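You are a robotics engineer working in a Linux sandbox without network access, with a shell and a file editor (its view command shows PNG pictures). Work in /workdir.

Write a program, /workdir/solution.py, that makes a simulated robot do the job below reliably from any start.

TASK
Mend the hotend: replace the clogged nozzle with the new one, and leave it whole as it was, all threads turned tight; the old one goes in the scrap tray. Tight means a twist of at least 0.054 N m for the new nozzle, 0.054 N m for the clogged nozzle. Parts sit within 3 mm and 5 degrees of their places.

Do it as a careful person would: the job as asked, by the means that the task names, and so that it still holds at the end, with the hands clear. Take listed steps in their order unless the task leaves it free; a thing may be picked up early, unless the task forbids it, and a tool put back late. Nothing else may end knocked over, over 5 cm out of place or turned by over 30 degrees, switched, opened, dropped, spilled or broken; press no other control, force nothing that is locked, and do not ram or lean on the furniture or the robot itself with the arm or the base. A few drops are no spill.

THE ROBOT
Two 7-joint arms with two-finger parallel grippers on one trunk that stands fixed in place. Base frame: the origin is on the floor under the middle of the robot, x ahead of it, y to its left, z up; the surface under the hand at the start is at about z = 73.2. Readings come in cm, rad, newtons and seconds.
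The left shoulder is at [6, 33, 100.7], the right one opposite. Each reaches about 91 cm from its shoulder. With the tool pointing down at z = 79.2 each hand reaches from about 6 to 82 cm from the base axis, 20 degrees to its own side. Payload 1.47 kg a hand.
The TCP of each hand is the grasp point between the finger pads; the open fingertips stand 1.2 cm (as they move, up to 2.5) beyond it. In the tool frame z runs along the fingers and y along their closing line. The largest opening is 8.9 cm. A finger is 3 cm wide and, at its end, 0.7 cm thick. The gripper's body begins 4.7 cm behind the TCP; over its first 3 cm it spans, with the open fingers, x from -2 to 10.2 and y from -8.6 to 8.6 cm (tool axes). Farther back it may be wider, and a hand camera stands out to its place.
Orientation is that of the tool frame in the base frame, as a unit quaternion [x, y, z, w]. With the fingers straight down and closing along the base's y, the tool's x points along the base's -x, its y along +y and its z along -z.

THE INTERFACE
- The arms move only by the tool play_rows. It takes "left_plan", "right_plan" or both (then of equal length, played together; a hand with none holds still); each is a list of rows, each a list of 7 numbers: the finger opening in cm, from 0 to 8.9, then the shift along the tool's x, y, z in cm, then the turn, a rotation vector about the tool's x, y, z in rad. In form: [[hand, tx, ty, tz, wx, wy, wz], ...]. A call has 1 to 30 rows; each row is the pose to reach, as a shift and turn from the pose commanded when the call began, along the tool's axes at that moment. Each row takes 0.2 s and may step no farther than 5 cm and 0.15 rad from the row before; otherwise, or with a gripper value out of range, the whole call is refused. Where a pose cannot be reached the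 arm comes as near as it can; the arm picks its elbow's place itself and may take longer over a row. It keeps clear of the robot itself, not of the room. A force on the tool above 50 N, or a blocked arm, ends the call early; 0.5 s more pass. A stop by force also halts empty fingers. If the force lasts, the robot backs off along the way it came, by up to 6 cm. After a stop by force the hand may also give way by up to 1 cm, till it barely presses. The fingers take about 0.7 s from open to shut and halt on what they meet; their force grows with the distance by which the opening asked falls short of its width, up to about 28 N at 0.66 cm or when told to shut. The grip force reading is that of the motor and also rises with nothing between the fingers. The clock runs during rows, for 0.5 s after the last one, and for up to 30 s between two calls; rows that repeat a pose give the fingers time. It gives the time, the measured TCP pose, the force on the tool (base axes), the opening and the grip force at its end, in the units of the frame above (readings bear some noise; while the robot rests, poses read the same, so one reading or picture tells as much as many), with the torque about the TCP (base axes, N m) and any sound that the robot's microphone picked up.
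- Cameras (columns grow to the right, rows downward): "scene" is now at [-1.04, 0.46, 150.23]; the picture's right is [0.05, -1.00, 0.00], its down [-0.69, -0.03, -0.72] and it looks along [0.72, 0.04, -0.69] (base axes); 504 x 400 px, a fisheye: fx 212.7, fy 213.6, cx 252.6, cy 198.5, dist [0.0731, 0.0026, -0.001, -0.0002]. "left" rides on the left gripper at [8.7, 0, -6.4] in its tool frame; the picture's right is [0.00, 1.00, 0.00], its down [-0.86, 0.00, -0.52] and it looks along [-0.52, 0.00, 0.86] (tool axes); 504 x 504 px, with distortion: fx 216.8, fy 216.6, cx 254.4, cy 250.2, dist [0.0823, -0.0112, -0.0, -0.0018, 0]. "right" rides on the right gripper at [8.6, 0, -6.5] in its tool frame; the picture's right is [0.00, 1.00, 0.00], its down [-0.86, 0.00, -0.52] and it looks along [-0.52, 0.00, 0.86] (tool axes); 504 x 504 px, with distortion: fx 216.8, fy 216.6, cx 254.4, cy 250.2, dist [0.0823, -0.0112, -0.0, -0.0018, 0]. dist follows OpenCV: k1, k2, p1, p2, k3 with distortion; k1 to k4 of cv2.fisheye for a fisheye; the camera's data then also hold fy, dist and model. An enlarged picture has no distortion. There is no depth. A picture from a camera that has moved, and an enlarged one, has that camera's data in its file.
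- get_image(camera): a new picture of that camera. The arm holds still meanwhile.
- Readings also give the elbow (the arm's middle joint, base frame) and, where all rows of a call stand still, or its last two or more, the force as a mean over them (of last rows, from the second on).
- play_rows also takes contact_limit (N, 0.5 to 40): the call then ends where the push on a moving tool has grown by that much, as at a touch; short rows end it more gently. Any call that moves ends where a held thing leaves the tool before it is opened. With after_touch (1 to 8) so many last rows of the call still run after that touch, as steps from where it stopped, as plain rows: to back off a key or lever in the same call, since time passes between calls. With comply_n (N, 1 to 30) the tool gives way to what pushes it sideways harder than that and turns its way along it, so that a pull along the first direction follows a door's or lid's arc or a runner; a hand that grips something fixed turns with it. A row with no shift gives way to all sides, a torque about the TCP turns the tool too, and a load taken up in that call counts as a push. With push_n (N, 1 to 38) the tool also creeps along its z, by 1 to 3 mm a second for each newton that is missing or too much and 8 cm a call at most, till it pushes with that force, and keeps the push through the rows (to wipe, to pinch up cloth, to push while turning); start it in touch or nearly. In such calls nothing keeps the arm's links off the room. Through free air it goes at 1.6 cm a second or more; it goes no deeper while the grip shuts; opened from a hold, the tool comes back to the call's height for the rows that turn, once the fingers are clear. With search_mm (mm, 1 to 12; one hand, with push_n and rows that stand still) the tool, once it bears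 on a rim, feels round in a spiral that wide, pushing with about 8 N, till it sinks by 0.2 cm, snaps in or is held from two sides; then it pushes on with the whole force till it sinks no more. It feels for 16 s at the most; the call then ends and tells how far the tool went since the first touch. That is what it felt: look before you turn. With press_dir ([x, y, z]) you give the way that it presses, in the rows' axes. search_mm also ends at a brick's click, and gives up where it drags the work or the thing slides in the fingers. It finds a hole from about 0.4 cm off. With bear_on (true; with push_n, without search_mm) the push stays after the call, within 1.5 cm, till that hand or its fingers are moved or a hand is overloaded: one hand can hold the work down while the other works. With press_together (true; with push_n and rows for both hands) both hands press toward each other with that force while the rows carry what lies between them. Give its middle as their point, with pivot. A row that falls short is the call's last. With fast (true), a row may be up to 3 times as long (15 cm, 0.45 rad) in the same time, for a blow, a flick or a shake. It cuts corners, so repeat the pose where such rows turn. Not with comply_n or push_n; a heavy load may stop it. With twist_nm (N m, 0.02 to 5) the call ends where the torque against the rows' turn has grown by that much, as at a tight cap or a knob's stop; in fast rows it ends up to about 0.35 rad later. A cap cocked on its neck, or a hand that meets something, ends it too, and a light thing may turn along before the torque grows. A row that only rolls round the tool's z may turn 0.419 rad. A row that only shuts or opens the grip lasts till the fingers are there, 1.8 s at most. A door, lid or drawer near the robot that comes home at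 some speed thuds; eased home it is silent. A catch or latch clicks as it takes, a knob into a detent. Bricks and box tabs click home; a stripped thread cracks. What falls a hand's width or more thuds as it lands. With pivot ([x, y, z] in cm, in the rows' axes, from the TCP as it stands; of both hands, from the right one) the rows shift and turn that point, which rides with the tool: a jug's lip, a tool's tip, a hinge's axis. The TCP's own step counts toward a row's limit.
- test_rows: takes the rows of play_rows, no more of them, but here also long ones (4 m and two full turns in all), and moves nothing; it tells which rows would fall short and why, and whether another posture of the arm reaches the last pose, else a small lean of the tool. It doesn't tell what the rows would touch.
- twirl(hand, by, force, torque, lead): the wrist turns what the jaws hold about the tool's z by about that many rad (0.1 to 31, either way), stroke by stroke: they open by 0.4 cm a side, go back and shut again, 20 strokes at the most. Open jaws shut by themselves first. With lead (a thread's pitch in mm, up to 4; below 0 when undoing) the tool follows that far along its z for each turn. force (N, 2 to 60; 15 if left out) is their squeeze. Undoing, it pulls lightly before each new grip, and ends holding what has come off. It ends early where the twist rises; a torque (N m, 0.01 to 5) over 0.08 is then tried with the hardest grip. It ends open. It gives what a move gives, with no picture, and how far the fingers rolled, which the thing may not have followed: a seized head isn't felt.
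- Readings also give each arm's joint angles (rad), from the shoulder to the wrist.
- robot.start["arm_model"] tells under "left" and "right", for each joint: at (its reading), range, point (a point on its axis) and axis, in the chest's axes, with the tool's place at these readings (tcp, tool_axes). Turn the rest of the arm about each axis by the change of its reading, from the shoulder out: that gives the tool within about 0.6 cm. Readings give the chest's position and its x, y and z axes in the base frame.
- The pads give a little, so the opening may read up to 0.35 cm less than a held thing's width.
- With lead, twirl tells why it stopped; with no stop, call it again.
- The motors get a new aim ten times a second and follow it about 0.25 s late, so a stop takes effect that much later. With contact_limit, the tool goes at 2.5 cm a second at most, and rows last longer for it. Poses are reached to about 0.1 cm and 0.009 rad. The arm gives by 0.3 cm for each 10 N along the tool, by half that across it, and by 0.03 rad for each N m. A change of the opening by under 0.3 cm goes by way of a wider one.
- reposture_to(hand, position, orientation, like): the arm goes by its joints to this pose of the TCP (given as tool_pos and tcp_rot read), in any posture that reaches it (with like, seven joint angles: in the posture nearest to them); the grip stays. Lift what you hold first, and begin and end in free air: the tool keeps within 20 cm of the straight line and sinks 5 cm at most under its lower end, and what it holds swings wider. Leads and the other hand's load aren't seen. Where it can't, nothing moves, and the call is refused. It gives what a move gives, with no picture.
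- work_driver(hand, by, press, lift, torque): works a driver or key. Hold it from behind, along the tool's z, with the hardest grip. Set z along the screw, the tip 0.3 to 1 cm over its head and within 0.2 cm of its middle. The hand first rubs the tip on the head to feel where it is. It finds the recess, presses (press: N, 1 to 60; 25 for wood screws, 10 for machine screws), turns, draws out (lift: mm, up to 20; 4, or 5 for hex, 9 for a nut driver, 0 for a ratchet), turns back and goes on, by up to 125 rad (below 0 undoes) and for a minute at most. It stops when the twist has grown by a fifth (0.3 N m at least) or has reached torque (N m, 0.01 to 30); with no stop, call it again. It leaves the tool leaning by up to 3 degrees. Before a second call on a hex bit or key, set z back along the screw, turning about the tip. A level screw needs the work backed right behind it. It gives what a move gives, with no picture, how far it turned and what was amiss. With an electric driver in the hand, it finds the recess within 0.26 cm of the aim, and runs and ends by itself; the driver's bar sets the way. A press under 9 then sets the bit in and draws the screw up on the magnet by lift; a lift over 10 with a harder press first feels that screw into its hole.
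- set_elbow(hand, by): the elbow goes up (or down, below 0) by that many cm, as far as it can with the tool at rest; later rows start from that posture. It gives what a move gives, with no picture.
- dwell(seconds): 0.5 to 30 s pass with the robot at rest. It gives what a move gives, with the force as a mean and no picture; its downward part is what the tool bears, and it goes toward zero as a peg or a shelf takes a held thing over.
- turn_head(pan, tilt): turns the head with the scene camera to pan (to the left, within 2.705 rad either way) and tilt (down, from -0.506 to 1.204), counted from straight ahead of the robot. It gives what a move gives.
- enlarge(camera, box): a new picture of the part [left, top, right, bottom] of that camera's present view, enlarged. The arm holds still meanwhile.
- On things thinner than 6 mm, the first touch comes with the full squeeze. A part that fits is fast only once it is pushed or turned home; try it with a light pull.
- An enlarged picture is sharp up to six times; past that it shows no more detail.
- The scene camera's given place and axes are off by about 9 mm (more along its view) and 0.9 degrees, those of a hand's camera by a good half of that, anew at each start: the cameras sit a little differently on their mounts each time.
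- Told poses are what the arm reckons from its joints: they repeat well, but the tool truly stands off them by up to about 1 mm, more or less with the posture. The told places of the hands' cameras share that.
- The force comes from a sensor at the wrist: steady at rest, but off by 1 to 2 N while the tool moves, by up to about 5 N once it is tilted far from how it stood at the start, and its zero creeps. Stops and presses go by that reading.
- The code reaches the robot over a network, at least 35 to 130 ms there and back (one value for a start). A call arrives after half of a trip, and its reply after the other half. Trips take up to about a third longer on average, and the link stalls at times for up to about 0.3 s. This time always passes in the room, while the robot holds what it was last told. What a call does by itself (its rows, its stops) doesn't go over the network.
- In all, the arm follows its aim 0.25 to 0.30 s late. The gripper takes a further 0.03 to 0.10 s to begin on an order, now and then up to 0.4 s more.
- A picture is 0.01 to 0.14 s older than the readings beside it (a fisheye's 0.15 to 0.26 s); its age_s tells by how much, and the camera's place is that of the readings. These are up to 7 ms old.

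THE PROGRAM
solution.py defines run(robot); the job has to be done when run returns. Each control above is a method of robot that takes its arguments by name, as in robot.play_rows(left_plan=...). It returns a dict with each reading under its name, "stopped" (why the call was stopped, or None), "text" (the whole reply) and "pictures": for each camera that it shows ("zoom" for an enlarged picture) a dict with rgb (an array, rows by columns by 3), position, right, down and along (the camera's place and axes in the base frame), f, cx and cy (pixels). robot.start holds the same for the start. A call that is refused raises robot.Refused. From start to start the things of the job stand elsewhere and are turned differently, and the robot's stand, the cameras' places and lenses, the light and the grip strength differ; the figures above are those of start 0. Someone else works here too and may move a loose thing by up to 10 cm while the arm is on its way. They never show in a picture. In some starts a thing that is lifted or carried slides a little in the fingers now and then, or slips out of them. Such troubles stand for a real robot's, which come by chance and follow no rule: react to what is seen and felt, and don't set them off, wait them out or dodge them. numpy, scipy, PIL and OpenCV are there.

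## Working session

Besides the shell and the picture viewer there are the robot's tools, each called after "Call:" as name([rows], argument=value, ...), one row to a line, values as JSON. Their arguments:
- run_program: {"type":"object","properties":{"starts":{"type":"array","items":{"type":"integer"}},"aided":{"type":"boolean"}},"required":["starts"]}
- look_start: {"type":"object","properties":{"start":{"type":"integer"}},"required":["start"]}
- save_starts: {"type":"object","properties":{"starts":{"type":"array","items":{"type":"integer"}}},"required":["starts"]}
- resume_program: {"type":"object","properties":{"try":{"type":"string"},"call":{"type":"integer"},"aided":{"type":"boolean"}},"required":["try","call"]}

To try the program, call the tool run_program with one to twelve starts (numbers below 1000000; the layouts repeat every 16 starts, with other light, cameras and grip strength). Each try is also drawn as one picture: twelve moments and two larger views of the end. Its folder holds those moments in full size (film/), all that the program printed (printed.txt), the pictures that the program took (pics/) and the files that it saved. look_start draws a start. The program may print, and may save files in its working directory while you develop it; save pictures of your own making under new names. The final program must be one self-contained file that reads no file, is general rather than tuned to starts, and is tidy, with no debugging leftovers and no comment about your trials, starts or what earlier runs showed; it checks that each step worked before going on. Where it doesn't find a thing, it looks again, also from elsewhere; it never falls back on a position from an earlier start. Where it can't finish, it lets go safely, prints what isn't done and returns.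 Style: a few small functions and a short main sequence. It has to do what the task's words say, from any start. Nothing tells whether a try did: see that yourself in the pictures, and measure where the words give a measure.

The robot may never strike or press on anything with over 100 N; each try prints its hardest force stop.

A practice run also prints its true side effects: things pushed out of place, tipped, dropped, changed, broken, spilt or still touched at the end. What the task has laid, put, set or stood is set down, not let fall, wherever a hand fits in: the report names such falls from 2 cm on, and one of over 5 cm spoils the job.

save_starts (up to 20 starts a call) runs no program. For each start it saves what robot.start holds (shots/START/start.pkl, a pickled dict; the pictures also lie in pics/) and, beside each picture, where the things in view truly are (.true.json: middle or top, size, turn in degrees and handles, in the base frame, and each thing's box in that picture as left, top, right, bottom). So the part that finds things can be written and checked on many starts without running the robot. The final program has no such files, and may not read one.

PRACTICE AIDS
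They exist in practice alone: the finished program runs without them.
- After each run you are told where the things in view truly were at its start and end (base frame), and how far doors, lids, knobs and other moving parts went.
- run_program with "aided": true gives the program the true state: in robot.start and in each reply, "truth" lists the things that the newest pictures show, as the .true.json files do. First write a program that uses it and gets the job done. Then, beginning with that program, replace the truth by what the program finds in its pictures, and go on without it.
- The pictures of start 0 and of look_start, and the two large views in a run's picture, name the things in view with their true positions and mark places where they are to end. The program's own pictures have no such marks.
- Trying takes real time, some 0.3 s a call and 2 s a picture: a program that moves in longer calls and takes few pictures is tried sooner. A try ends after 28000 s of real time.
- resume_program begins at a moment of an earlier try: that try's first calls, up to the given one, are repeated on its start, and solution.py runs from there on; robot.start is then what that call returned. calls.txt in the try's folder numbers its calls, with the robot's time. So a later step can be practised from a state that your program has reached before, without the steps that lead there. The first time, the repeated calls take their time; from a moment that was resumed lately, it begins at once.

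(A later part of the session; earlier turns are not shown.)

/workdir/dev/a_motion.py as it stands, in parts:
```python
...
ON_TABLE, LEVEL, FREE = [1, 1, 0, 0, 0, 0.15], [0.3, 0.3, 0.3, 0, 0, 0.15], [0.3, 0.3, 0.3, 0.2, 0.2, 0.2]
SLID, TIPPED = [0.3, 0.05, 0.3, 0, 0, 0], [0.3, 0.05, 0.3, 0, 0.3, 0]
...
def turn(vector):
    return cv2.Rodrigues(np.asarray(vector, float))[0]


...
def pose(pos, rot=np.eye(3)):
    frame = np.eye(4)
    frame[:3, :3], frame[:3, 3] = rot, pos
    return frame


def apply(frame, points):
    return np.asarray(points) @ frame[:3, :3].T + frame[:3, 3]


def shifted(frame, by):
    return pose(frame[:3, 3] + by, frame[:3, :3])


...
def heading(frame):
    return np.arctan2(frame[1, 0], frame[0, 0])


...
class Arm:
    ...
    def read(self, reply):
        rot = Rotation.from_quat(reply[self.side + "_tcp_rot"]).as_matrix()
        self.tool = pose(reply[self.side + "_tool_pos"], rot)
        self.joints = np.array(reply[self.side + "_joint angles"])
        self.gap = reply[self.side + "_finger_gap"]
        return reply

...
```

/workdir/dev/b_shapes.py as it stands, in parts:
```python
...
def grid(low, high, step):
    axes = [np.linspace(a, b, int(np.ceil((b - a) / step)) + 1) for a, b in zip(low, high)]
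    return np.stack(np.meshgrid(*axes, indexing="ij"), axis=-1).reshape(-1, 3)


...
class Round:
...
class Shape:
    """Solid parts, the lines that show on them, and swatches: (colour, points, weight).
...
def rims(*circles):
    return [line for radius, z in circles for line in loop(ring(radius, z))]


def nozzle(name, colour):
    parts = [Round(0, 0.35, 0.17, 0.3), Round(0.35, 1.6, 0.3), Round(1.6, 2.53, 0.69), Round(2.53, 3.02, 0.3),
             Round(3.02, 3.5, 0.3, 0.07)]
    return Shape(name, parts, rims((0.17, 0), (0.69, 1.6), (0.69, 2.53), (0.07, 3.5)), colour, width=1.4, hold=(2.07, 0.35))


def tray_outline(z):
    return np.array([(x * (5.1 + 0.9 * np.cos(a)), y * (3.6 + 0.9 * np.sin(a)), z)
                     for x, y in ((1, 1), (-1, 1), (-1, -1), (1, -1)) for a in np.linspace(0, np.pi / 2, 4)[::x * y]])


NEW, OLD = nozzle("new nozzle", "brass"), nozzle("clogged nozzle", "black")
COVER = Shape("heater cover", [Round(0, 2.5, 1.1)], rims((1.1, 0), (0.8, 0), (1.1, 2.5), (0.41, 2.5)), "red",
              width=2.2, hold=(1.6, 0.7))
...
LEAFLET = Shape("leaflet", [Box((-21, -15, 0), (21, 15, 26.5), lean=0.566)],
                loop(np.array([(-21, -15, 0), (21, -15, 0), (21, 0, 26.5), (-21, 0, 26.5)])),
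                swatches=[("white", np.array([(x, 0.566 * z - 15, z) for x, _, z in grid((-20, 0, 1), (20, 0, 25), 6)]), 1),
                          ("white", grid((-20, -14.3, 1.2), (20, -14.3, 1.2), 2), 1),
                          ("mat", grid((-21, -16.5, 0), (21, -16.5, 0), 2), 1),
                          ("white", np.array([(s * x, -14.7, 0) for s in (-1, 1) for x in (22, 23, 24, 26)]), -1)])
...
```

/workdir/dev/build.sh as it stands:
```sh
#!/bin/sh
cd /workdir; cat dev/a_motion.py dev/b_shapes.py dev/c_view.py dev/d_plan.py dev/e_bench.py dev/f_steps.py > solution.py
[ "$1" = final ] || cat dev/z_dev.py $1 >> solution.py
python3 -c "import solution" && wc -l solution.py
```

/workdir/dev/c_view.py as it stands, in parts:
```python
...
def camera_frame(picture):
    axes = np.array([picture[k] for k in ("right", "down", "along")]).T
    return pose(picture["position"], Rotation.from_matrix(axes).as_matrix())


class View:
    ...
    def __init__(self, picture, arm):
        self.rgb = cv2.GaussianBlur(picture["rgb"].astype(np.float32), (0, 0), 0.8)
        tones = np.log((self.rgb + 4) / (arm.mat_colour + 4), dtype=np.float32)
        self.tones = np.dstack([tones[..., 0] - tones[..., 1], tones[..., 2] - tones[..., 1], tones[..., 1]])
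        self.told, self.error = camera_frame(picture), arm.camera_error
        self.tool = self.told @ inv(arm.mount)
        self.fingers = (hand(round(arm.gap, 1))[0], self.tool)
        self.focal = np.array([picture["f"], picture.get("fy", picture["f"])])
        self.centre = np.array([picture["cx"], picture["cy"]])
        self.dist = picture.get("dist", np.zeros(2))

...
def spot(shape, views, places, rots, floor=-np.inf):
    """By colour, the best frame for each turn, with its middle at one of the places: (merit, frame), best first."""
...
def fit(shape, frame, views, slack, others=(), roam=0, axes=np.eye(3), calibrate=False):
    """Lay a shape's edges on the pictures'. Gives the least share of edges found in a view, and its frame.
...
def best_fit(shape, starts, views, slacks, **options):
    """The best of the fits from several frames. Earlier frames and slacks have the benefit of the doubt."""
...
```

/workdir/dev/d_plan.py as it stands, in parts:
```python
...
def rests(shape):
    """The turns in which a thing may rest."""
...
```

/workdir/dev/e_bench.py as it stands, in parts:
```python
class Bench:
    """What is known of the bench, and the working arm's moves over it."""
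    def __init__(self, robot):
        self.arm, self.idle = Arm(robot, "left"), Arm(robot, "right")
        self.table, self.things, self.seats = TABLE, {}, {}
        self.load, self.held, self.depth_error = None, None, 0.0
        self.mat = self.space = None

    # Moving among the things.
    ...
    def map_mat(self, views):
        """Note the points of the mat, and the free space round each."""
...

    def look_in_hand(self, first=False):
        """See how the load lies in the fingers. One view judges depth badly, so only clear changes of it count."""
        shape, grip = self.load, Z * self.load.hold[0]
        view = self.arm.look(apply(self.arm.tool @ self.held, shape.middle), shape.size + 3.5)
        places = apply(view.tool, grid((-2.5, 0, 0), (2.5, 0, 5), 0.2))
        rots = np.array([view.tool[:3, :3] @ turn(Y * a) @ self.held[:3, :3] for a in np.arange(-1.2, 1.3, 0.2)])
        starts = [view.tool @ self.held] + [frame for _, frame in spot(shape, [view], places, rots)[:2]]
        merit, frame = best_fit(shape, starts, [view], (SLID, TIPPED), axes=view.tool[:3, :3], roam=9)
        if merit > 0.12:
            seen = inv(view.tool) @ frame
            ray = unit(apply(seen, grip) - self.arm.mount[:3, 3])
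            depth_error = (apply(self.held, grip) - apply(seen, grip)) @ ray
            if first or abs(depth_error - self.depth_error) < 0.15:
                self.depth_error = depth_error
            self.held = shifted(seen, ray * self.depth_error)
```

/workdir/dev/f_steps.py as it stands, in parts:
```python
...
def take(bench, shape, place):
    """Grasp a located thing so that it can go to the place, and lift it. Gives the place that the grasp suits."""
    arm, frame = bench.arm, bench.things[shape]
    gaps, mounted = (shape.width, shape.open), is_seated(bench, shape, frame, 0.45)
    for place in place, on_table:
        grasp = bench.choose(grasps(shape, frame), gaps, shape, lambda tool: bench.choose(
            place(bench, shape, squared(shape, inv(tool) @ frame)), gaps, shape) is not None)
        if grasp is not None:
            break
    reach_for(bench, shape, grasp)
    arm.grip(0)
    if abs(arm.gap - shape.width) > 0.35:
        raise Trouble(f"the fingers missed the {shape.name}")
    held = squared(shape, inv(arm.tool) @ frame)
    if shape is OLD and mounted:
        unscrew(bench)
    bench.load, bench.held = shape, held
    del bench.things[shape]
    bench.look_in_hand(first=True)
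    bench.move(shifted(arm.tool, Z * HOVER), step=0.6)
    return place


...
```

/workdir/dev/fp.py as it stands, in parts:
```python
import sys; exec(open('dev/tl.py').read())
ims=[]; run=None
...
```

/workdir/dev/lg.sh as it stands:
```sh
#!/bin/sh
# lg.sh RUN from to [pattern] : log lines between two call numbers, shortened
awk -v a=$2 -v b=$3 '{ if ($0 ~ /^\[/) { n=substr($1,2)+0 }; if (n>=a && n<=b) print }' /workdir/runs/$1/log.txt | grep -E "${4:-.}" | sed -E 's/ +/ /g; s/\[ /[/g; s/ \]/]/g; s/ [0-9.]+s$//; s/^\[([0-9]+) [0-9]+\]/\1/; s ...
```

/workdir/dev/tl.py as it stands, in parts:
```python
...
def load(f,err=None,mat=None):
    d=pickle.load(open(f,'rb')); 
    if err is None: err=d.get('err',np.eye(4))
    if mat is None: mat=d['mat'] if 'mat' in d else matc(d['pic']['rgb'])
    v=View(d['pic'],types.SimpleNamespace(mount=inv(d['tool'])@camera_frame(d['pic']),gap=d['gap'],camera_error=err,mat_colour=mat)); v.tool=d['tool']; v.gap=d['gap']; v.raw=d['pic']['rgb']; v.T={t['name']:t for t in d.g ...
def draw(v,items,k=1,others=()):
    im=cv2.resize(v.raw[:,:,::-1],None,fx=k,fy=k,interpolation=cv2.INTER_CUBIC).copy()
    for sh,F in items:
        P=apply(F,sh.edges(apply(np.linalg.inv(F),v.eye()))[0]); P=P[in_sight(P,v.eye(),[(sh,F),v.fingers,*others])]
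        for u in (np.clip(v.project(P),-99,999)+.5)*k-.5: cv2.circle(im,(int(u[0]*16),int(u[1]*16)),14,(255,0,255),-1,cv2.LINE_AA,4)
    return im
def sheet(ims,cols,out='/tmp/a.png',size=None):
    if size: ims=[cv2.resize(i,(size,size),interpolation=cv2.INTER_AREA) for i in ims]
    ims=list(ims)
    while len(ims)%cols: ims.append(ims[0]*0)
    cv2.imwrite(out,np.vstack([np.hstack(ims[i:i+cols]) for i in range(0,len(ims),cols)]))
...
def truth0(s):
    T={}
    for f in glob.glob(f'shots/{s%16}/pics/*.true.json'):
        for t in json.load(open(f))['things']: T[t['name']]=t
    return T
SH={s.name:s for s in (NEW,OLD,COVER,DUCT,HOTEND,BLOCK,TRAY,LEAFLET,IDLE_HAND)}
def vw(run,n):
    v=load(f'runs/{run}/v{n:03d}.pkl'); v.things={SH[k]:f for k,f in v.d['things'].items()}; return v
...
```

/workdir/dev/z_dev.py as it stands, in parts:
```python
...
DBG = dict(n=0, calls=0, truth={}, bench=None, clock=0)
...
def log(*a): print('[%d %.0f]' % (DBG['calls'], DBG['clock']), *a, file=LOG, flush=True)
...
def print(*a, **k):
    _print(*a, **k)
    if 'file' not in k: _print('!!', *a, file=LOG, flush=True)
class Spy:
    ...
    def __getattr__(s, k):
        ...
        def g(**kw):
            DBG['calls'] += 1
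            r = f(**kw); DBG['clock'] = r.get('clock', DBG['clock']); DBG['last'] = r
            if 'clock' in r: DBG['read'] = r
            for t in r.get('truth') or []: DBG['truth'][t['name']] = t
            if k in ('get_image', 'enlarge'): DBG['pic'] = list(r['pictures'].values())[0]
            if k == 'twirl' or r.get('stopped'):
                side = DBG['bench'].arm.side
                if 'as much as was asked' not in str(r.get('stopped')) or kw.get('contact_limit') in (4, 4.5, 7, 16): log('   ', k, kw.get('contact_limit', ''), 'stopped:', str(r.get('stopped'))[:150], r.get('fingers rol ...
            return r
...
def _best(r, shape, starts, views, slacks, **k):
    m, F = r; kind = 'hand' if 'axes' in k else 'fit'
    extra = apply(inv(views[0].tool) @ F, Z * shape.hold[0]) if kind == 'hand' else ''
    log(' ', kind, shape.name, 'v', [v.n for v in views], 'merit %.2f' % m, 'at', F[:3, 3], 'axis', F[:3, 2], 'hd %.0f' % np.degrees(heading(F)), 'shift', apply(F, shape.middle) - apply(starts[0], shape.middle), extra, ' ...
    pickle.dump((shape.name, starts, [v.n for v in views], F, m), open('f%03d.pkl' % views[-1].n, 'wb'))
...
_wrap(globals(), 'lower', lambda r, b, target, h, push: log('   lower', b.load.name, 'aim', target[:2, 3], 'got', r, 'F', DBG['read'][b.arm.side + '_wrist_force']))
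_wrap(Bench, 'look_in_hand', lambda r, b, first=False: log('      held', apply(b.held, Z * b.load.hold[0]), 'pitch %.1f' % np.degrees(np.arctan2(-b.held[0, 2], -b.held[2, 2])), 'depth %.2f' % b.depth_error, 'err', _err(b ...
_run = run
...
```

```bash
cd /workdir; python3 - <<'EOF'
p='dev/b_shapes.py'; s=open(p).read()
old=s[s.index("def nozzle("):s.index("def tray_outline")]
new='''def nozzle(name, colour):
    parts = [Round(0, 0.22, 0.19, 0.29), Round(0.22, 1.58, 0.29), Round(1.58, 2.54, 0.67), Round(2.54, 3.06, 0.3),
             Round(3.06, 3.5, 0.3, 0.06)]
    return Shape(name, parts, rims((0.19, 0), (0.67, 1.58), (0.67, 2.54), (0.06, 3.5)), colour, width=1.4, hold=(2.07, 0.35))


'''
s=s.replace(old,new)
s=s.replace('[Round(0, 2.5, 1.1)], rims((1.1, 0), (0.8, 0), (1.1, 2.5), (0.41, 2.5))','[Round(0, 2.47, 1.11)], rims((1.11, 0), (0.8, 0), (1.11, 2.47), (0.38, 2.47))')
open(p,'w').write(s)
p='dev/c_view.py'; s=open(p).read()
s=s.replace('''        self.told, self.error = camera_frame(picture), arm.camera_error
        self.tool = self.told @ inv(arm.mount)
''','''        self.tool, self.told, self.error = arm.tool, arm.tool @ arm.mount, arm.camera_error
''')
open(p,'w').write(s)
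p='dev/tl.py'; s=open(p).read()
s=s.replace("types.SimpleNamespace(mount=","types.SimpleNamespace(tool=d['tool'],mount=d['mount'] if 'mount' in d else ")
open(p,'w').write(s)
EOF
cat > /tmp/t.py <<'EOF'
exec(open('dev/tl.py').read())
for run,ns in (('017_start4',(14,15,21,22,28,38,39,40,56,57)),('017_start0',(14,15,21,22,28,30,34,36,40,42))):
  for n in ns:
    name,starts,k,F,m=pickle.load(open(f'runs/{run}/f{n:03d}.pkl','rb')); v=vw(run,n); sh=SH[name]
    m2,F2=best_fit(sh,starts,[v],(SLID,TIPPED),axes=v.tool[:3,:3],roam=9)
    g=lambda F: apply(inv(v.tool)@F,Z*sh.hold[0])
    print(run,n,name[:5],'%.2f %.2f'%(m,m2),g(starts[0]),g(F),g(F2))
EOF
python3 /tmp/t.py
```

```text
017_start4 14 fan d 0.29 0.29 [-0.023  0.     1.077] [-0.032  0.002  1.057] [-0.032  0.002  1.057]
017_start4 15 fan d 0.23 0.23 [-0.037  0.002  1.061] [-0.047 -0.003  1.067] [-0.047 -0.003  1.067]
017_start4 21 heate 0.58 0.65 [-0.045  0.     1.797] [-0.052  0.     1.806] [-0.057 -0.002  1.795]
017_start4 22 heate 0.43 0.56 [-0.044  0.     1.799] [-0.122  0.006  1.86 ] [-0.101 -0.003  1.827]
017_start4 28 clogg 0.09 0.12 [-0.012  0.     2.157] [-0.304 -0.005  2.198] [-0.242 -0.011  2.129]
017_start4 38 new n 0.20 0.21 [ 0.044 -0.     2.138] [-0.368 -0.028  2.491] [-0.129 -0.014  2.271]
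017_start4 39 new n 0.53 0.62 [ 0.015 -0.026  2.109] [-0.119 -0.002  2.309] [-0.03  -0.004  2.214]
017_start4 40 new n 0.52 0.61 [ 0.263 -0.002  1.926] [-0.084 -0.     2.271] [-0.016 -0.004  2.197]
017_start4 56 new n 0.53 0.54 [-0.058  0.     2.112] [-0.067  0.005  2.216] [-0.055  0.     2.208]
017_start4 57 new n 0.48 0.54 [-0.011  0.005  2.16 ] [-0.077 -0.001  2.223] [-0.065 -0.004  2.217]
017_start0 14 fan d 0.36 0.36 [-0.01  -0.     1.051] [-0.007  0.015  1.027] [-0.007  0.015  1.027]
017_start0 15 fan d 0.41 0.41 [-0.021  0.015  1.038] [0.002 0.017 1.018] [0.002 0.017 1.018]
017_start0 21 heate 0.64 0.67 [-0.061  0.     1.871] [-0.067  0.021  1.889] [-0.075  0.017  1.881]
017_start0 22 heate 0.48 0.58 [-0.055  0.021  1.877] [-0.107  0.018  1.917] [-0.086  0.015  1.891]
017_start0 28 clogg 0.14 0.14 [-0.008  0.     2.155] [-0.366 -0.     2.38 ] [-0.193  0.005  2.205]
017_start0 30 clogg 0.17 0.19 [-0.07   0.001  2.092] [-0.304  0.014  2.316] [-0.217  0.008  2.226]
017_start0 34 clogg 0.13 0.14 [ 0.023 -0.     2.051] [-0.198 -0.006  2.247] [-0.117  0.006  2.149]
017_start0 36 clogg 0.15 0.18 [ 0.014 -0.005  2.041] [-0.261  0.004  2.311] [-0.137  0.008  2.17 ]
017_start0 40 clogg 0.14 0.16 [-0.048  0.     2.063] [-0.372  0.018  2.132] [-0.271  0.008  2.046]
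017_start0 42 clogg 0.17 0.20 [-0.167  0.018  1.938] [-0.373  0.018  2.137] [-0.333  0.006  2.099]
```

```bash
cd /workdir; python3 - <<'EOF'
p='dev/e_bench.py'; s=open(p).read()
s=s.replace("        self.load, self.held, self.depth_error = None, None, 0.0\n        self.mat = self.space = None\n","        self.load = self.held = self.mat = self.space = None\n")
s=s.replace('''    def look_in_hand(self, first=False):
        """See how the load lies in the fingers. One view judges depth badly, so only clear changes of it count."""''','''    def look_in_hand(self):
        """See how the load lies in the fingers. One view judges depth badly, so that counts only after a slide."""''')
old=s[s.index("            depth_error = ("):]
new='''            slid = apply(seen, grip) - apply(self.held, grip)
            steady = norm(np.cross(slid, ray)) < 0.12 and norm(slid) < 0.3
            self.held = shifted(seen, -ray * (slid @ ray) * steady)
'''
s=s.replace(old,new); open(p,'w').write(s)
p='dev/f_steps.py'; s=open(p).read()
s=s.replace("    bench.look_in_hand(first=True)\n",""); open(p,'w').write(s)
p='dev/z_dev.py'; s=open(p).read()
s=s.replace("lambda r, b, first=False:","lambda r, b:").replace(" 'depth %.2f' % b.depth_error,","")
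s=s.replace("extra = apply(inv(views[0].tool) @ F, Z * shape.hold[0]) if kind == 'hand' else ''","extra = 'slid %s' % (apply(inv(views[0].tool) @ F, Z * shape.hold[0]) - apply(inv(views[0].tool) @ starts[0], Z * shape.hold[0])) if kind == 'hand' else ''")
s=s.replace("r = f(**kw); DBG","""try: r = f(**kw)
            except s.r.Refused as e: DBG['calls'] -= 1; log('    refused', k, str(e)[:100]); raise
            DBG""")
open(p,'w').write(s)
EOF
dev/build.sh
```

```text
1046 solution.py
```

Call:
run_program(starts=[0,3,9,10,11,15], aided=true)

```text
start 0: the program ran to its end; ended at 307 s after 121 calls; force stops 0; side effects: ph nozzle is still touched; picture: runs/021_start0/film.png
truly, at the start (base frame, cm): new nozzle middle [47.7, -7.2, 73.9], turned 66.0 degrees; heater cover middle [59.0, -2.5, 81.0], turned -180.0 degrees; fan duct middle [59.0, -2.5, 80.8], turned -180.0 degrees; clogged nozzle middle [59.0, -2.5, 81.2], turned -180.0 degrees; scrap top [74.3, -1.4, 73.6], turned -148.0 degrees; hotend leaflet middle [65.7, -33.2, 86.5], turned -178.0 degrees
truly, at the end (base frame, cm): new nozzle middle [47.6, -7.2, 79.9], turned 66.0 degrees; heater cover middle [36.0, -16.9, 74.4], turned -179.0 degrees; fan duct middle [42.0, 9.0, 75.1], turned -180.0 degrees; scrap top [74.3, -1.4, 73.6], turned -148.0 degrees; scrap tray middle [74.3, -1.4, 74.6], turned -148.0 degrees; hotend leaflet middle [65.7, -33.2, 86.5], turned -178.0 degrees
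Trying again: there is no room for the hand within its reach.
Stopped: it would not work. Not done: set in the new nozzle; tighten the new nozzle; refit the heater cover; refit the fan duct.

start 3: the program ran to its end; ended at 513 s after 235 calls; force stops 0; side effects: none; picture: runs/021_start3/film.png
truly, at the start (base frame, cm): new nozzle middle [79.9, -35.2, 74.9], turned 117.0 degrees; heater cover middle [72.5, -26.0, 81.0], turned -90.0 degrees; fan duct middle [72.5, -26.0, 80.8], turned -90.0 degrees; scrap top [66.3, -3.8, 73.6], turned -81.0 degrees; flat fuse middle [68.3, 16.0, 75.0], turned 0.0 degrees; scrap tray middle [66.3, -3.8, 74.6], turned -81.0 degrees; flat fuse middle [68.3, 22.0, 75.0], turned 0.0 degrees; terminal plug middle [73.3, 13.2, 75.0], turned -90.0 degrees; terminal plug middle [73.3, 19.0, 74.9], turned -90.0 degrees; terminal plug middle [73.3, 24.8, 74.9], turned -90.0 degrees
truly, at the end (base frame, cm): new nozzle middle [72.5, -26.0, 81.2], turned 117.0 degrees; heater cover middle [72.5, -26.0, 81.0], turned -93.0 degrees; fan duct middle [72.5, -26.0, 80.8], turned -89.0 degrees; scrap top [66.3, -3.8, 73.6], turned -81.0 degrees; hotend leaflet middle [96.5, -34.1, 86.5], turned -96.0 degrees; scrap tray middle [66.3, -3.8, 74.6], turned -81.0 degrees; terminal plug middle [73.3, 13.2, 75.0], turned -90.0 degrees
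The hotend is mended.

start 9: the program ran to its end; ended at 490 s after 196 calls; force stops 0; side effects: none; picture: runs/021_start9/film.png
truly, at the start (base frame, cm): new nozzle middle [50.9, 2.1, 75.3], turned -98.0 degrees; heater cover middle [59.0, 2.5, 81.0], turned -180.0 degrees; fan duct middle [59.0, 2.5, 80.8], turned -180.0 degrees; clogged nozzle middle [59.0, 2.5, 81.2], turned -180.0 degrees; scrap top [79.5, 0.0, 73.6], turned -167.0 degrees; hotend leaflet middle [58.6, -20.4, 86.5], turned -173.0 degrees
truly, at the end (base frame, cm): new nozzle middle [59.0, 2.5, 81.2], turned -84.0 degrees; heater cover middle [59.0, 2.5, 81.0], turned -176.0 degrees; fan duct middle [59.0, 2.5, 80.8], turned 180.0 degrees; clogged nozzle middle [77.4, 0.7, 74.3], turned -154.0 degrees; scrap top [79.5, 0.0, 73.6], turned -167.0 degrees; hotend leaflet middle [58.6, -20.4, 86.5], turned -173.0 degrees; scrap tray middle [79.5, 0.0, 74.6], turned -167.0 degrees; terminal plug middle [98.2, 1.7, 75.0], turned -180.0 degrees; flat fuse middle [101.0, 6.7, 75.0], turned -90.0 degrees
The hotend is mended.

start 10: the program ran to its end; ended at 16 s after 12 calls; force stops 0; side effects: none; picture: runs/021_start10/film.png
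truly, at the start (base frame, cm): new nozzle middle [32.5, 0.6, 73.9], turned 82.0 degrees; heater cover middle [59.0, 2.5, 81.0], turned -180.0 degrees; fan duct middle [59.0, 2.5, 80.8], turned -180.0 degrees; clogged nozzle middle [59.0, 2.5, 81.2], turned 180.0 degrees; scrap top [81.3, 4.1, 73.6], turned 176.0 degrees; hotend leaflet middle [71.3, -18.7, 86.5], turned 173.0 degrees
truly, at the end (base frame, cm): new nozzle middle [32.5, 0.6, 73.9], turned 82.0 degrees; heater cover middle [59.0, 2.5, 81.0], turned -180.0 degrees; fan duct middle [59.0, 2.5, 80.8], turned -180.0 degrees; clogged nozzle middle [59.0, 2.5, 81.2], turned 180.0 degrees; scrap top [81.3, 4.1, 73.6], turned 176.0 degrees; hotend leaflet middle [71.3, -18.7, 86.5], turned 173.0 degrees; scrap tray middle [81.3, 4.1, 74.6], turned 176.0 degrees; terminal plug middle [98.2, 1.7, 75.0], turned 180.0 degrees; flat fuse middle [101.0, 6.7, 75.0], turned -90.0 degrees
Stopped: the hotend is out of reach. Not done: take off the fan duct; take off the heater cover; put the clogged nozzle in the scrap tray; set in the new nozzle; tighten the new nozzle; refit the heater cover; refit the fan duct.

start 11: the program ran to its end; ended at 462 s after 186 calls; force stops 0; side effects: none; picture: runs/021_start11/film.png
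truly, at the start (base frame, cm): new nozzle middle [64.3, -1.0, 74.9], turned 27.0 degrees; heater cover middle [54.0, 2.5, 81.0], turned -180.0 degrees; fan duct middle [54.0, 2.5, 80.8], turned -180.0 degrees; clogged nozzle middle [54.0, 2.5, 81.2], turned 180.0 degrees; scrap top [65.4, 12.8, 73.6], turned -168.0 degrees; hotend leaflet middle [57.9, -22.2, 86.5], turned -179.0 degrees; scrap tray middle [65.4, 12.8, 74.6], turned -168.0 degrees
truly, at the end (base frame, cm): new nozzle middle [54.0, 2.5, 81.2], turned 34.0 degrees; heater cover middle [54.0, 2.5, 81.0], turned -179.0 degrees; fan duct middle [54.0, 2.5, 80.8], turned 179.0 degrees; scrap top [65.5, 12.8, 73.6], turned -168.0 degrees; scrap tray middle [65.5, 12.8, 74.6], turned -168.0 degrees; hotend leaflet middle [57.9, -22.2, 86.5], turned -179.0 degrees; terminal plug middle [93.2, 1.7, 75.0], turned 180.0 degrees; flat fuse middle [96.0, 6.7, 75.0], turned -90.0 degrees
The hotend is mended.

start 15: the program ran to its end; ended at 498 s after 217 calls; force stops 0; side effects: none; picture: runs/021_start15/film.png
truly, at the start (base frame, cm): new nozzle middle [46.6, -8.7, 74.9], turned 159.0 degrees; heater cover middle [59.0, 2.5, 81.0], turned -180.0 degrees; fan duct middle [59.0, 2.5, 80.8], turned -180.0 degrees; clogged nozzle middle [59.0, 2.5, 81.2], turned -180.0 degrees; scrap top [73.9, 6.8, 73.6], turned -171.0 degrees; hotend leaflet middle [64.7, -25.7, 86.5], turned 165.0 degrees
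truly, at the end (base frame, cm): new nozzle middle [59.0, 2.5, 81.2], turned 173.0 degrees; heater cover middle [59.0, 2.5, 81.0], turned -160.0 degrees; fan duct middle [59.0, 2.5, 80.8], turned -180.0 degrees; scrap top [73.9, 6.8, 73.6], turned -171.0 degrees; scrap tray middle [73.9, 6.8, 74.6], turned -171.0 degrees; hotend leaflet middle [64.9, -25.9, 86.5], turned 166.0 degrees; terminal plug middle [98.2, 1.7, 75.0], turned -180.0 degrees; flat fuse middle [101.0, 6.7, 75.0], turned -90.0 degrees
The hotend is mended.
```

```bash
cd /workdir; dev/lg.sh 021_start0 104 130; echo; dev/lg.sh 021_start10 0 20; echo; dev/lg.sh 021_start15 0 300 'leaflet|reach|let go|===|refus|stopped'
```

```text
106 fit OLD v [30, 31] merit 0.54 at [74.02 -2.07 74.34] axis [-0.45 0.89 0.] hd -153 shift [-1.14 2.32 -1.05] err [-0.07 -0.01 0.04] 90
106 ===== bring NEW on_seat
110 fit NEW v [32, 33] merit 0.61 at [46.07 -6.47 73.93] axis [0.91 -0.41 0.] hd 66 shift [0.02 0.7 -1.06] err [-0.03 0.02 0.03] 90
110 reach NEW [47.95 -7.31 76.22] yaw -24 tilt -20 room 1.17
113 fit NEW v [34] merit 0.65 at [46.05 -6.45 73.93] axis [0.91 -0.41 0.] hd 66 shift [-0.02 0.02 0.] err [-0.05 0.03 0.03] 90
!! Trying again: there is no room for the hand within its reach.
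!! Stopped: it would not work. Not done: set in the NEW; tighten the new nozzle; refit the COV; refit the DUCT.
117 end

6 sight hotend [1, 2] 0.17 [59. 2.26 73.2] 0
6 sight leaflet [1, 2] 0.68 [72.36 -13.75 73.2] -6
8 sight hotend [3] 0.25 [58.4 1.66 73.2] 0
!! Stopped: the hotend is out of reach. Not done: take off the DUCT; take off the COV; put the OLD in the scrap tray; set in the NEW; tighten the new nozzle; refit the heater cover; refit the fan duct
12 end

6 sight leaflet [1, 2] 0.67 [65.22 -20. 73.2] -12
20 sight leaflet [1] 0.68 [65.22 -32. 73.18] 162
20 fit leaflet 0.68 [65.35 -32.76 73.18] 161.9
20 ===== bring DUCT on_table
24 reach DUCT [58.98 2.52 82.57] yaw -90 tilt 0 room 2.14
38 let go DUCT [42.06 13.97 73.15] yaw -90 tilt 0
45 ===== bring COV on_table
49 reach COV [58.98 2.51 83.12] yaw 90 tilt 0 room 0.95
63 let go COV [36. -12.04 73.13] yaw 89 tilt -0
70 ===== bring OLD in_tray
74 reach OLD [58.99 2.48 83.58] yaw -90 tilt 0 room 0.73
81 twirl stopped: None -16.755 z 83.81 F [0.4, -0.4, -0.1] gap 2.17
82 twirl stopped: it has come off its thread and is still held -3.142 z 84.38 F [0.2, -0.3, -0.3] gap 1.41
85 refused reposture_to it found no way there; nothing moved
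96 let go OLD [73.04 7.7 73.59] yaw -87 tilt -0
103 ===== bring NEW on_seat
108 reach NEW [46.57 -8.72 77.36] yaw -90 tilt 0 room 0.77
122 let go NEW [59.01 2.49 79.73] yaw -90 tilt 0
129 ===== tighten
129 reach NEW [58.98 2.52 83.9] yaw -180 tilt 0 room 0.80
135 twirl stopped: the twist at the wrist rose to the torque asked for 18.483 z 83.66 F [0.4, -0.4, -0.2] gap 2.17
137 ===== bring COV on_seat
142 reach COV [36.04 -12.08 76.57] yaw 150 tilt 0 room 2.06
184 let go COV [58.9 2.52 79.7] yaw 155 tilt -1
191 ===== bring DUCT on_seat
195 reach DUCT [42.04 13.92 76.92] yaw 90 tilt 0 room 4.49
209 let go DUCT [58.95 2.51 78.78] yaw 90 tilt 0
```

```bash
cd /workdir; python3 - <<'EOF'
exec(open('dev/tl.py').read())
ims=[]
for run,F in (('021_start10',pose([72.36,-13.75,73.2],turn(Z*np.radians(-6)))),('021_start15',pose([65.35,-32.76,73.2],turn(Z*np.radians(161.9))))):
    for n in (1,2):
        v=vw(run,n); ims.append(draw(v,[(LEAFLET,F)]))
sheet(ims,4,size=480)
EOF
python3 - <<'EOF'
import json,glob
for f in glob.glob('/workdir/shots/15/pics/*scene.true.json'):
    for t in json.load(open(f))['things']:
        if 'leaflet' in t['name']: print(t)
EOF
```

```text
{'name': 'hotend leaflet', 'centre': [64.7, -25.7, 86.5], 'size': [42.0, 19.3, 26.5], 'yaw': 165.0, 'tilt': 0, 'foot_top_z': [73.2, 99.7], 'box': [285, 171, 343, 256]}
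```

View /tmp/a.png

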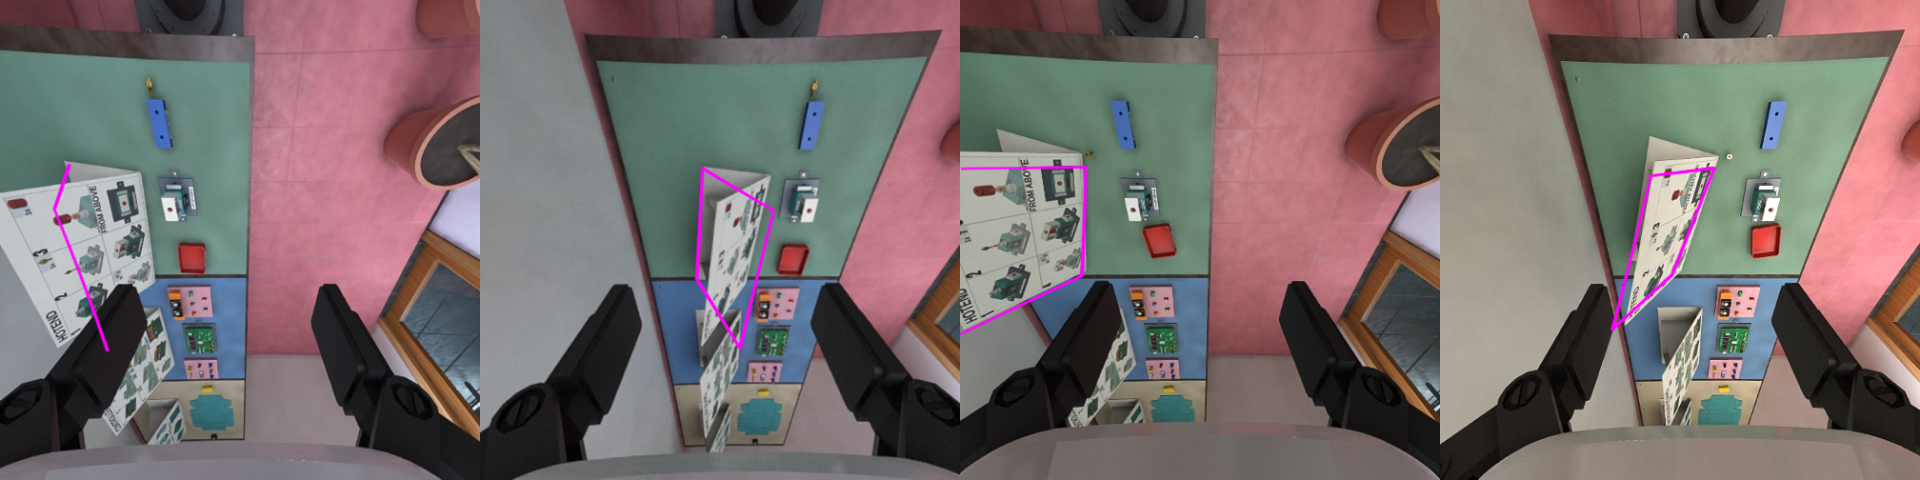

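```bash
cd /workdir; ls -d runs/013_start* | tr '\n' ' '; ls runs/013_start1 | grep snap | tr '\n' ' '; ls -d runs/01[67]* runs/021*; python3 - <<'EOF'
import pickle,glob
d=pickle.load(open(glob.glob('/workdir/runs/013_start1/snap_wide*')[0],'rb')); print(d.keys(), d['pic']['rgb'].shape, d['tool'][:3,3])
EOF
```

```text
runs/013_start0 runs/013_start10 runs/013_start11 runs/013_start12 runs/013_start14 runs/013_start15 runs/013_start2 runs/013_start24 runs/013_start3 runs/013_start4 runs/013_start7 runs/013_start9 runs/016_start1
runs/017_start0
runs/017_start2
runs/017_start4
runs/017_start9
runs/021_start0
runs/021_start10
runs/021_start11
runs/021_start15
runs/021_start3
runs/021_start9ls: cannot access 'runs/013_start1': No such file or directory
Traceback (most recent call last):
  File "<stdin>", line 2, in <module>
IndexError: list index out of range
```

```bash
cd /workdir; ls runs/013_start0 | grep snap | tr '\n' ' '; cat > dev/sv.py <<'EOF'
exec(open('dev/tl.py').read())
def wides():
    for d in sorted(glob.glob('runs/013_start*'),key=lambda s:int(s.split('start')[1])):
        s=int(d.split('start')[1]); yield s,[load(f'{d}/snap_wide_{k}.pkl') for k in ('left','right')]
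    for d in sorted(glob.glob('runs/0[1-9]*_start*')+glob.glob('runs/[1-9]*_start*')):
        if os.path.exists(d+'/v002.pkl') and os.path.exists(d+'/v004.pkl'): yield int(d.split('start')[1]),[vw(d[5:],n) for n in (1,2)]
import os
def true_leaflet(s):
    t=truth0(s)['hotend leaflet'] if 'hotend leaflet' in truth0(s) else None
    if t is None: return None
    R=turn(Z*np.radians(t['yaw'])); return pose(np.r_[t['centre'][:2],73.2]+R@[0,5.35,0],R)
def bench0(s):
    return Bench(types.SimpleNamespace(start=pickle.load(open(f'shots/{s%16}/start.pkl','rb'))))
EOF
cat > /tmp/t.py <<'EOF'
exec(open('dev/sv.py').read())
for s,W in wides():
    b=bench0(s); b.map_mat(W); T=true_leaflet(s)
    margin, step = 18, 1.5
    places = grid(b.mat.min(0) - (margin, margin, 0), b.mat.max(0) + (margin, margin, 0), step); places[:, 2] = 73.2 + LEAFLET.middle[2]
    m,F=spot(LEAFLET,W,places,rests(LEAFLET))[0]
    e=lambda F: '%s %5.1f'%(np.round((inv(T)@F)[:2,3],1),np.degrees(heading(inv(T)@F))) if T is not None else F[:2,3]
    c=apply(F,LEAFLET.middle); rots=np.array([F[:3,:3]@turn(Z*a) for a in np.radians(np.arange(-8,9,1))])
    m2,F2=spot(LEAFLET,W,grid(c-(4,4,0),c+(4,4,0),.4),rots)[0]
    sh,F3=fit(LEAFLET,F2,W,ON_TABLE,roam=0)
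    print(s,'%.2f'%m,e(F),'| %.2f'%m2,e(F2),'| %.2f'%sh,e(F3))
EOF
python3 /tmp/t.py
```

```text
snap_cal0.pkl snap_cal1.pkl snap_cal2.pkl snap_cal3.pkl snap_cal4.pkl snap_cal5.pkl snap_cal6.pkl snap_over_left.pkl snap_over_right.pkl snap_wide_left.pkl snap_wide_right.pkl 0 0.66 [-0.1  0.8]  -2.0 | 0.68 [0.7 0.3]  -0.0 | 0.86 [0.6 1.3]  -1.1
2 0.41 [104.127 -13.   ] | 0.44 [103.327 -15.8  ] | 0.45 [103.655 -15.77 ]
3 0.57 [101.281 -35.5  ] | 0.59 [101.281 -34.7  ] | 0.26 [100.884 -34.184]
4 0.66 [-2.   0.2]  -1.0 | 0.74 [-1.2  0.5]   1.0 | 0.74 [-0.7  0.7]   1.2
7 0.69 [ 0.6 -0.7]   2.0 | 0.76 [-0.2 -0.2]   1.0 | 0.55 [ 0.2 -0.3]   0.6
9 0.70 [-0.2  0.3]  -1.0 | 0.76 [0.2 0.7]  -1.0 | 0.34 [0.5 0.3]  -0.9
10 0.60 [-0.3  0.2]   1.0 | 0.61 [-0.7  0.5]   2.0 | 0.43 [-1.2  0.5]   2.2
11 0.76 [0.5 0.1]  -1.0 | 0.78 [0.5 0.1]  -0.0 | 0.85 [0.6 0.5]  -0.7
12 0.52 [0.7 0.6]  -0.0 | 0.55 [0.3 0.2]  -0.0 | 0.51 [0.3 0.3]  -1.9
14 0.73 [-0.3 -0.4]   1.0 | 0.75 [-0.7 -0.3]   0.0 | 0.36 [-0.8 -0.4]  -0.1
15 0.59 [1.1 0.1]   3.0 | 0.69 [-0.5  0.1]   0.0 | 0.23 [-0.1 -0.2]   0.5
24 0.59 [-3.6 -0.5]  -2.0 | 0.64 [-0.5 -0.3]  -0.0 | 0.66 [-0.3 -0.6]  -0.0
1 0.57 [-0.9  0.7]   3.0 | 0.73 [-0.4  0.4]  -0.0 | 0.75 [ 0.  -0.1]   0.4
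0 0.65 [-0.1  0.8]  -2.0 | 0.68 [0.7 0.3]  -0.0 | 0.86 [0.6 1.3]  -1.1
2 0.43 [104.127 -13.262] | 0.45 [103.327 -15.662] | 0.44 [103.66  -15.556]
4 0.66 [-2.   0.2]  -1.0 | 0.74 [-1.2  0.5]  -0.0 | 0.63 [-0.9  0.7]   1.5
9 0.70 [-0.2  0.3]  -1.0 | 0.76 [0.2 0.7]  -1.0 | 0.35 [0.5 0.3]  -0.9
0 0.54 [-0.1  1.2]  -2.0 | 0.67 [0.7 0.4]  -0.0 | 0.68 [0.7 0.8]  -1.5
10 0.56 [1.2 0.3]   1.0 | 0.59 [-0.4  0.5]   1.0 | 0.35 [-0.2  0.2]   0.3
11 0.76 [0.5 0.1]  -1.0 | 0.78 [0.1 0.1]  -0.0 | 0.65 [0.6 0.4]  -0.7
15 0.53 [2.6 0.3]   3.0 | 0.67 [-0.7  0.3]   1.0 | 0.46 [-0.6  0.4]   2.4
3 0.59 [101.281 -35.5  ] | 0.61 [101.281 -35.1  ] | 0.47 [100.97  -35.646]
9 0.66 [-0.2  0.3]  -1.0 | 0.73 [0.2 0.7]  -1.0 | 0.38 [0.5 0.3]  -0.8
```

```bash
cd /workdir; python3 - <<'EOF'
p='dev/sv.py'; s=open(p).read()
s=s.replace("    if t is None: return None\n","    t=t or {2:dict(centre=[96.5,-21.2],yaw=-104),3:dict(centre=[96.5,-34.1],yaw=-96)}[s%16]\n"); open(p,'w').write(s)
exec(open('dev/sv.py').read())
ims=[]
for s,W in wides():
    if s in (2,3) and len(ims)<4: ims+=[draw(v,[(LEAFLET,true_leaflet(s))]) for v in W]
sheet(ims,4,size=450)
EOF
```

```text
(no output)
```

View /tmp/a.png

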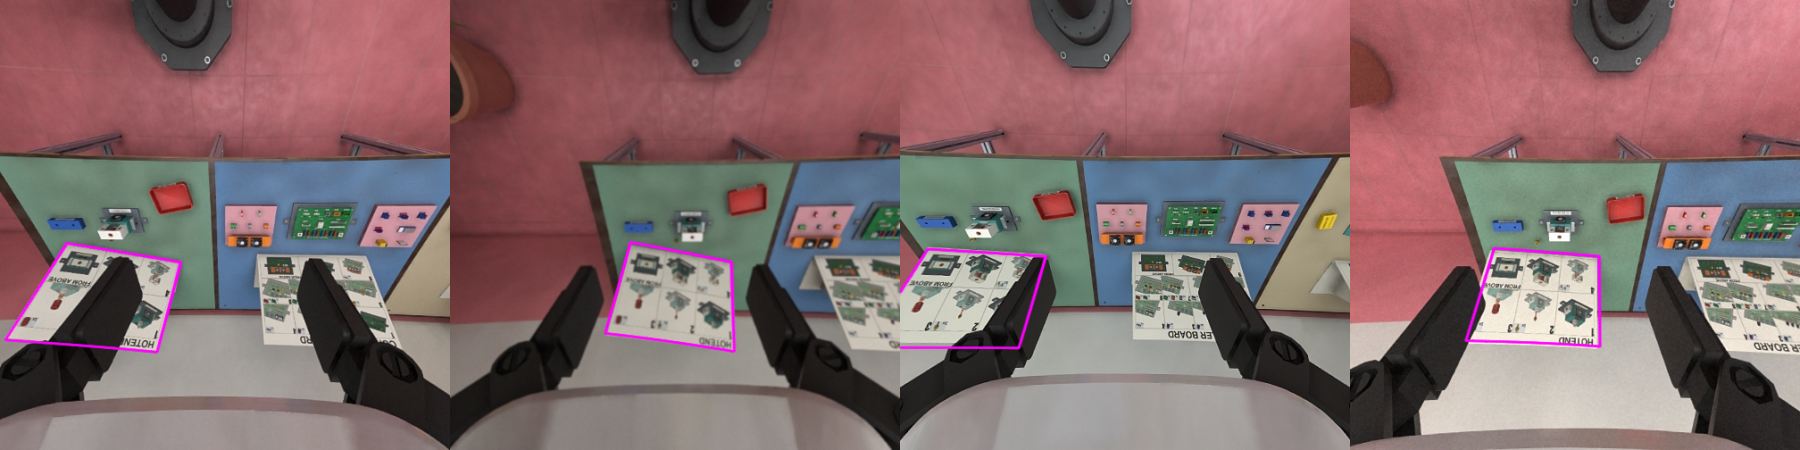

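```bash
cd /workdir; cat > /tmp/t.py <<'EOF'
exec(open('dev/sv.py').read())
import sys
def sw(k):
    face=np.array([(x, 0.566 * z - 15, z) for x, _, z in grid((-20, 0, 1), (20, 0, 25), 6)])
    side=lambda x: np.array([(s*x, 0.566 * z - 15, z) for s in (-1,1) for z in (1,3,5,7,9)])
    if k==0: return LEAFLET.swatches
    return [("white",face,1),("white", grid((-20, -14.3, 1.2), (20, -14.3, 1.2), 2), 1),("mat", grid((-21, -16, 0), (21, -16, 0), 2), 1),
       ("white", np.array([(s * x, -14.7, 0) for s in (-1, 1) for x in (21.7, 22.5, 24, 26)]), -1),("white",side(20.4),1)]
S0=LEAFLET.swatches
for s,W in wides():
    b=bench0(s); b.map_mat(W); T=true_leaflet(s); LEAFLET.swatches=S0
    margin, step = 18, 1.5
    places = grid(b.mat.min(0) - (margin, margin, 0), b.mat.max(0) + (margin, margin, 0), step); places[:, 2] = 73.2 + LEAFLET.middle[2]
    m,F=spot(LEAFLET,W,places,rests(LEAFLET))[0]
    e=lambda F: '%s %5.1f'%(np.round((inv(T)@F)[:2,3],1),np.degrees(heading(inv(T)@F))) if T is not None else F[:2,3]
    v=W[s%16 in (2,3)]; out=[]
    for k in (0,1):
        LEAFLET.swatches=sw(k)
        rots=np.array([F[:3,:3]@turn(Z*a) for a in np.radians(np.arange(-10,11,1))])
        m2,F2=spot(LEAFLET,[v],apply(F,LEAFLET.middle+grid((-10,-3,0),(10,3,0),.4)),rots)[0]; out.append('| %.2f %s'%(m2,e(F2)))
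    sh,F3=fit(LEAFLET,F2,[v],ON_TABLE,roam=0)
    print(s,'%.2f'%m,e(F),*out,'| %.2f'%sh,e(F3))
EOF
python3 /tmp/t.py
```

```text
0 0.66 [-0.1  0.8]  -2.0 | 0.65 [0.3 0.9]  -3.0 | 0.61 [1.1 0.5]  -2.0 | 0.93 [0.7 1.2]  -0.9
2 0.41 [-9.8  0.1]  -4.0 | 0.91 [-0.6  0.4]  -0.0 | 0.86 [-0.6  0.4]   1.0 | 1.00 [-0.5  0.8]   1.1
3 0.57 [ 0.9 -0.4]   0.0 | 0.84 [0.9 0.6]  -2.0 | 0.80 [1.3 0.2]   0.0 | 0.79 [0.7 1.1]   0.1
4 0.66 [-2.   0.2]  -1.0 | 0.74 [-1.2  0.7]  -2.0 | 0.58 [-0.   0.3]  -0.0 | 0.95 [-0.5  1.2]  -0.1
7 0.69 [ 0.6 -0.7]   2.0 | 0.83 [-0.2 -0.1]  -0.0 | 0.77 [ 0.6 -0.1]  -0.0 | 0.89 [0.2 0.2]   1.2
9 0.70 [-0.2  0.3]  -1.0 | 0.78 [0.2 1.3]  -3.0 | 0.72 [1.  0.9]  -2.0 | 0.96 [0.6 1.5]  -0.9
10 0.60 [-0.3  0.2]   1.0 | 0.70 [0.9 0.8]   1.0 | 0.59 [0.9 0.8]   1.0 | 0.89 [0.2 1.2]   0.2
11 0.76 [0.5 0.1]  -1.0 | 0.74 [0.5 0.3]  -1.0 | 0.71 [ 1.3 -0.1]  -0.0 | 0.64 [ 1.2 -0.2]   0.1
12 0.52 [0.7 0.6]  -0.0 | 0.56 [-0.9 -0.4]  -2.0 | 0.49 [ 0.3 -0.8]   1.0 | 0.99 [-0.1 -0.4]   0.6
14 0.73 [-0.3 -0.4]   1.0 | 0.72 [-0.7  0.2]  -2.0 | 0.68 [-0.3  0.2]  -1.0 | 0.92 [-0.6  0.7]  -0.5
15 0.59 [1.1 0.1]   3.0 | 0.70 [-0.5  0.6]  -2.0 | 0.64 [0.7 0.3]   1.0 | 1.00 [0.1 0.7]   0.2
24 0.59 [-3.6 -0.5]  -2.0 | 0.74 [-0.8  0. ]  -2.0 | 0.72 [-0.4 -0. ]  -1.0 | 1.00 [-0.5  0.6]  -0.0
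1 0.57 [-0.9  0.7]   3.0 | 0.69 [-1.3  0.9]  -1.0 | 0.66 [-1.3  0.9]  -1.0 | 0.91 [-1.5  1.5]  -0.7
0 0.65 [-0.1  0.8]  -2.0 | 0.65 [0.3 0.9]  -3.0 | 0.61 [1.1 0.5]  -2.0 | 0.94 [0.7 1.2]  -1.0
2 0.43 [-9.5  0.1]  -4.0 | 0.91 [-0.7  0.5]  -0.0 | 0.86 [-0.3  0.5]   1.0 | 1.00 [-0.6  0.7]   1.2
4 0.66 [-2.   0.2]  -1.0 | 0.74 [-1.2  0.7]  -2.0 | 0.58 [-0.   0.7]  -0.0 | 0.94 [-0.5  1.3]  -0.3
9 0.70 [-0.2  0.3]  -1.0 | 0.78 [0.2 1.3]  -3.0 | 0.71 [0.6 0.9]  -2.0 | 0.97 [0.5 1.5]  -1.0
0 0.54 [-0.1  1.2]  -2.0 | 0.65 [0.3 1. ]  -3.0 | 0.61 [1.1 0.6]  -2.0 | 0.95 [0.8 1.4]  -1.0
10 0.56 [1.2 0.3]   1.0 | 0.71 [0.8 0.9]   1.0 | 0.60 [0.8 0.9]   1.0 | 0.89 [0.1 1.4]   0.3
11 0.76 [0.5 0.1]  -1.0 | 0.74 [0.2 0.7]  -2.0 | 0.72 [0.9 0.3]  -1.0 | 0.88 [0.6 1. ]  -0.1
15 0.53 [2.6 0.3]   3.0 | 0.71 [-0.2  0.4]  -1.0 | 0.65 [0.6 0.4]   1.0 | 1.00 [-0.   0.9]   0.3
3 0.59 [ 0.9 -0.4]   0.0 | 0.84 [0.9 0.6]  -1.0 | 0.79 [0.9 0.6]  -1.0 | 0.79 [0.7 1.2]   0.3
9 0.66 [-0.2  0.3]  -1.0 | 0.77 [0.2 1.3]  -3.0 | 0.71 [1.  0.9]  -2.0 | 0.97 [0.7 1.6]  -0.9
```

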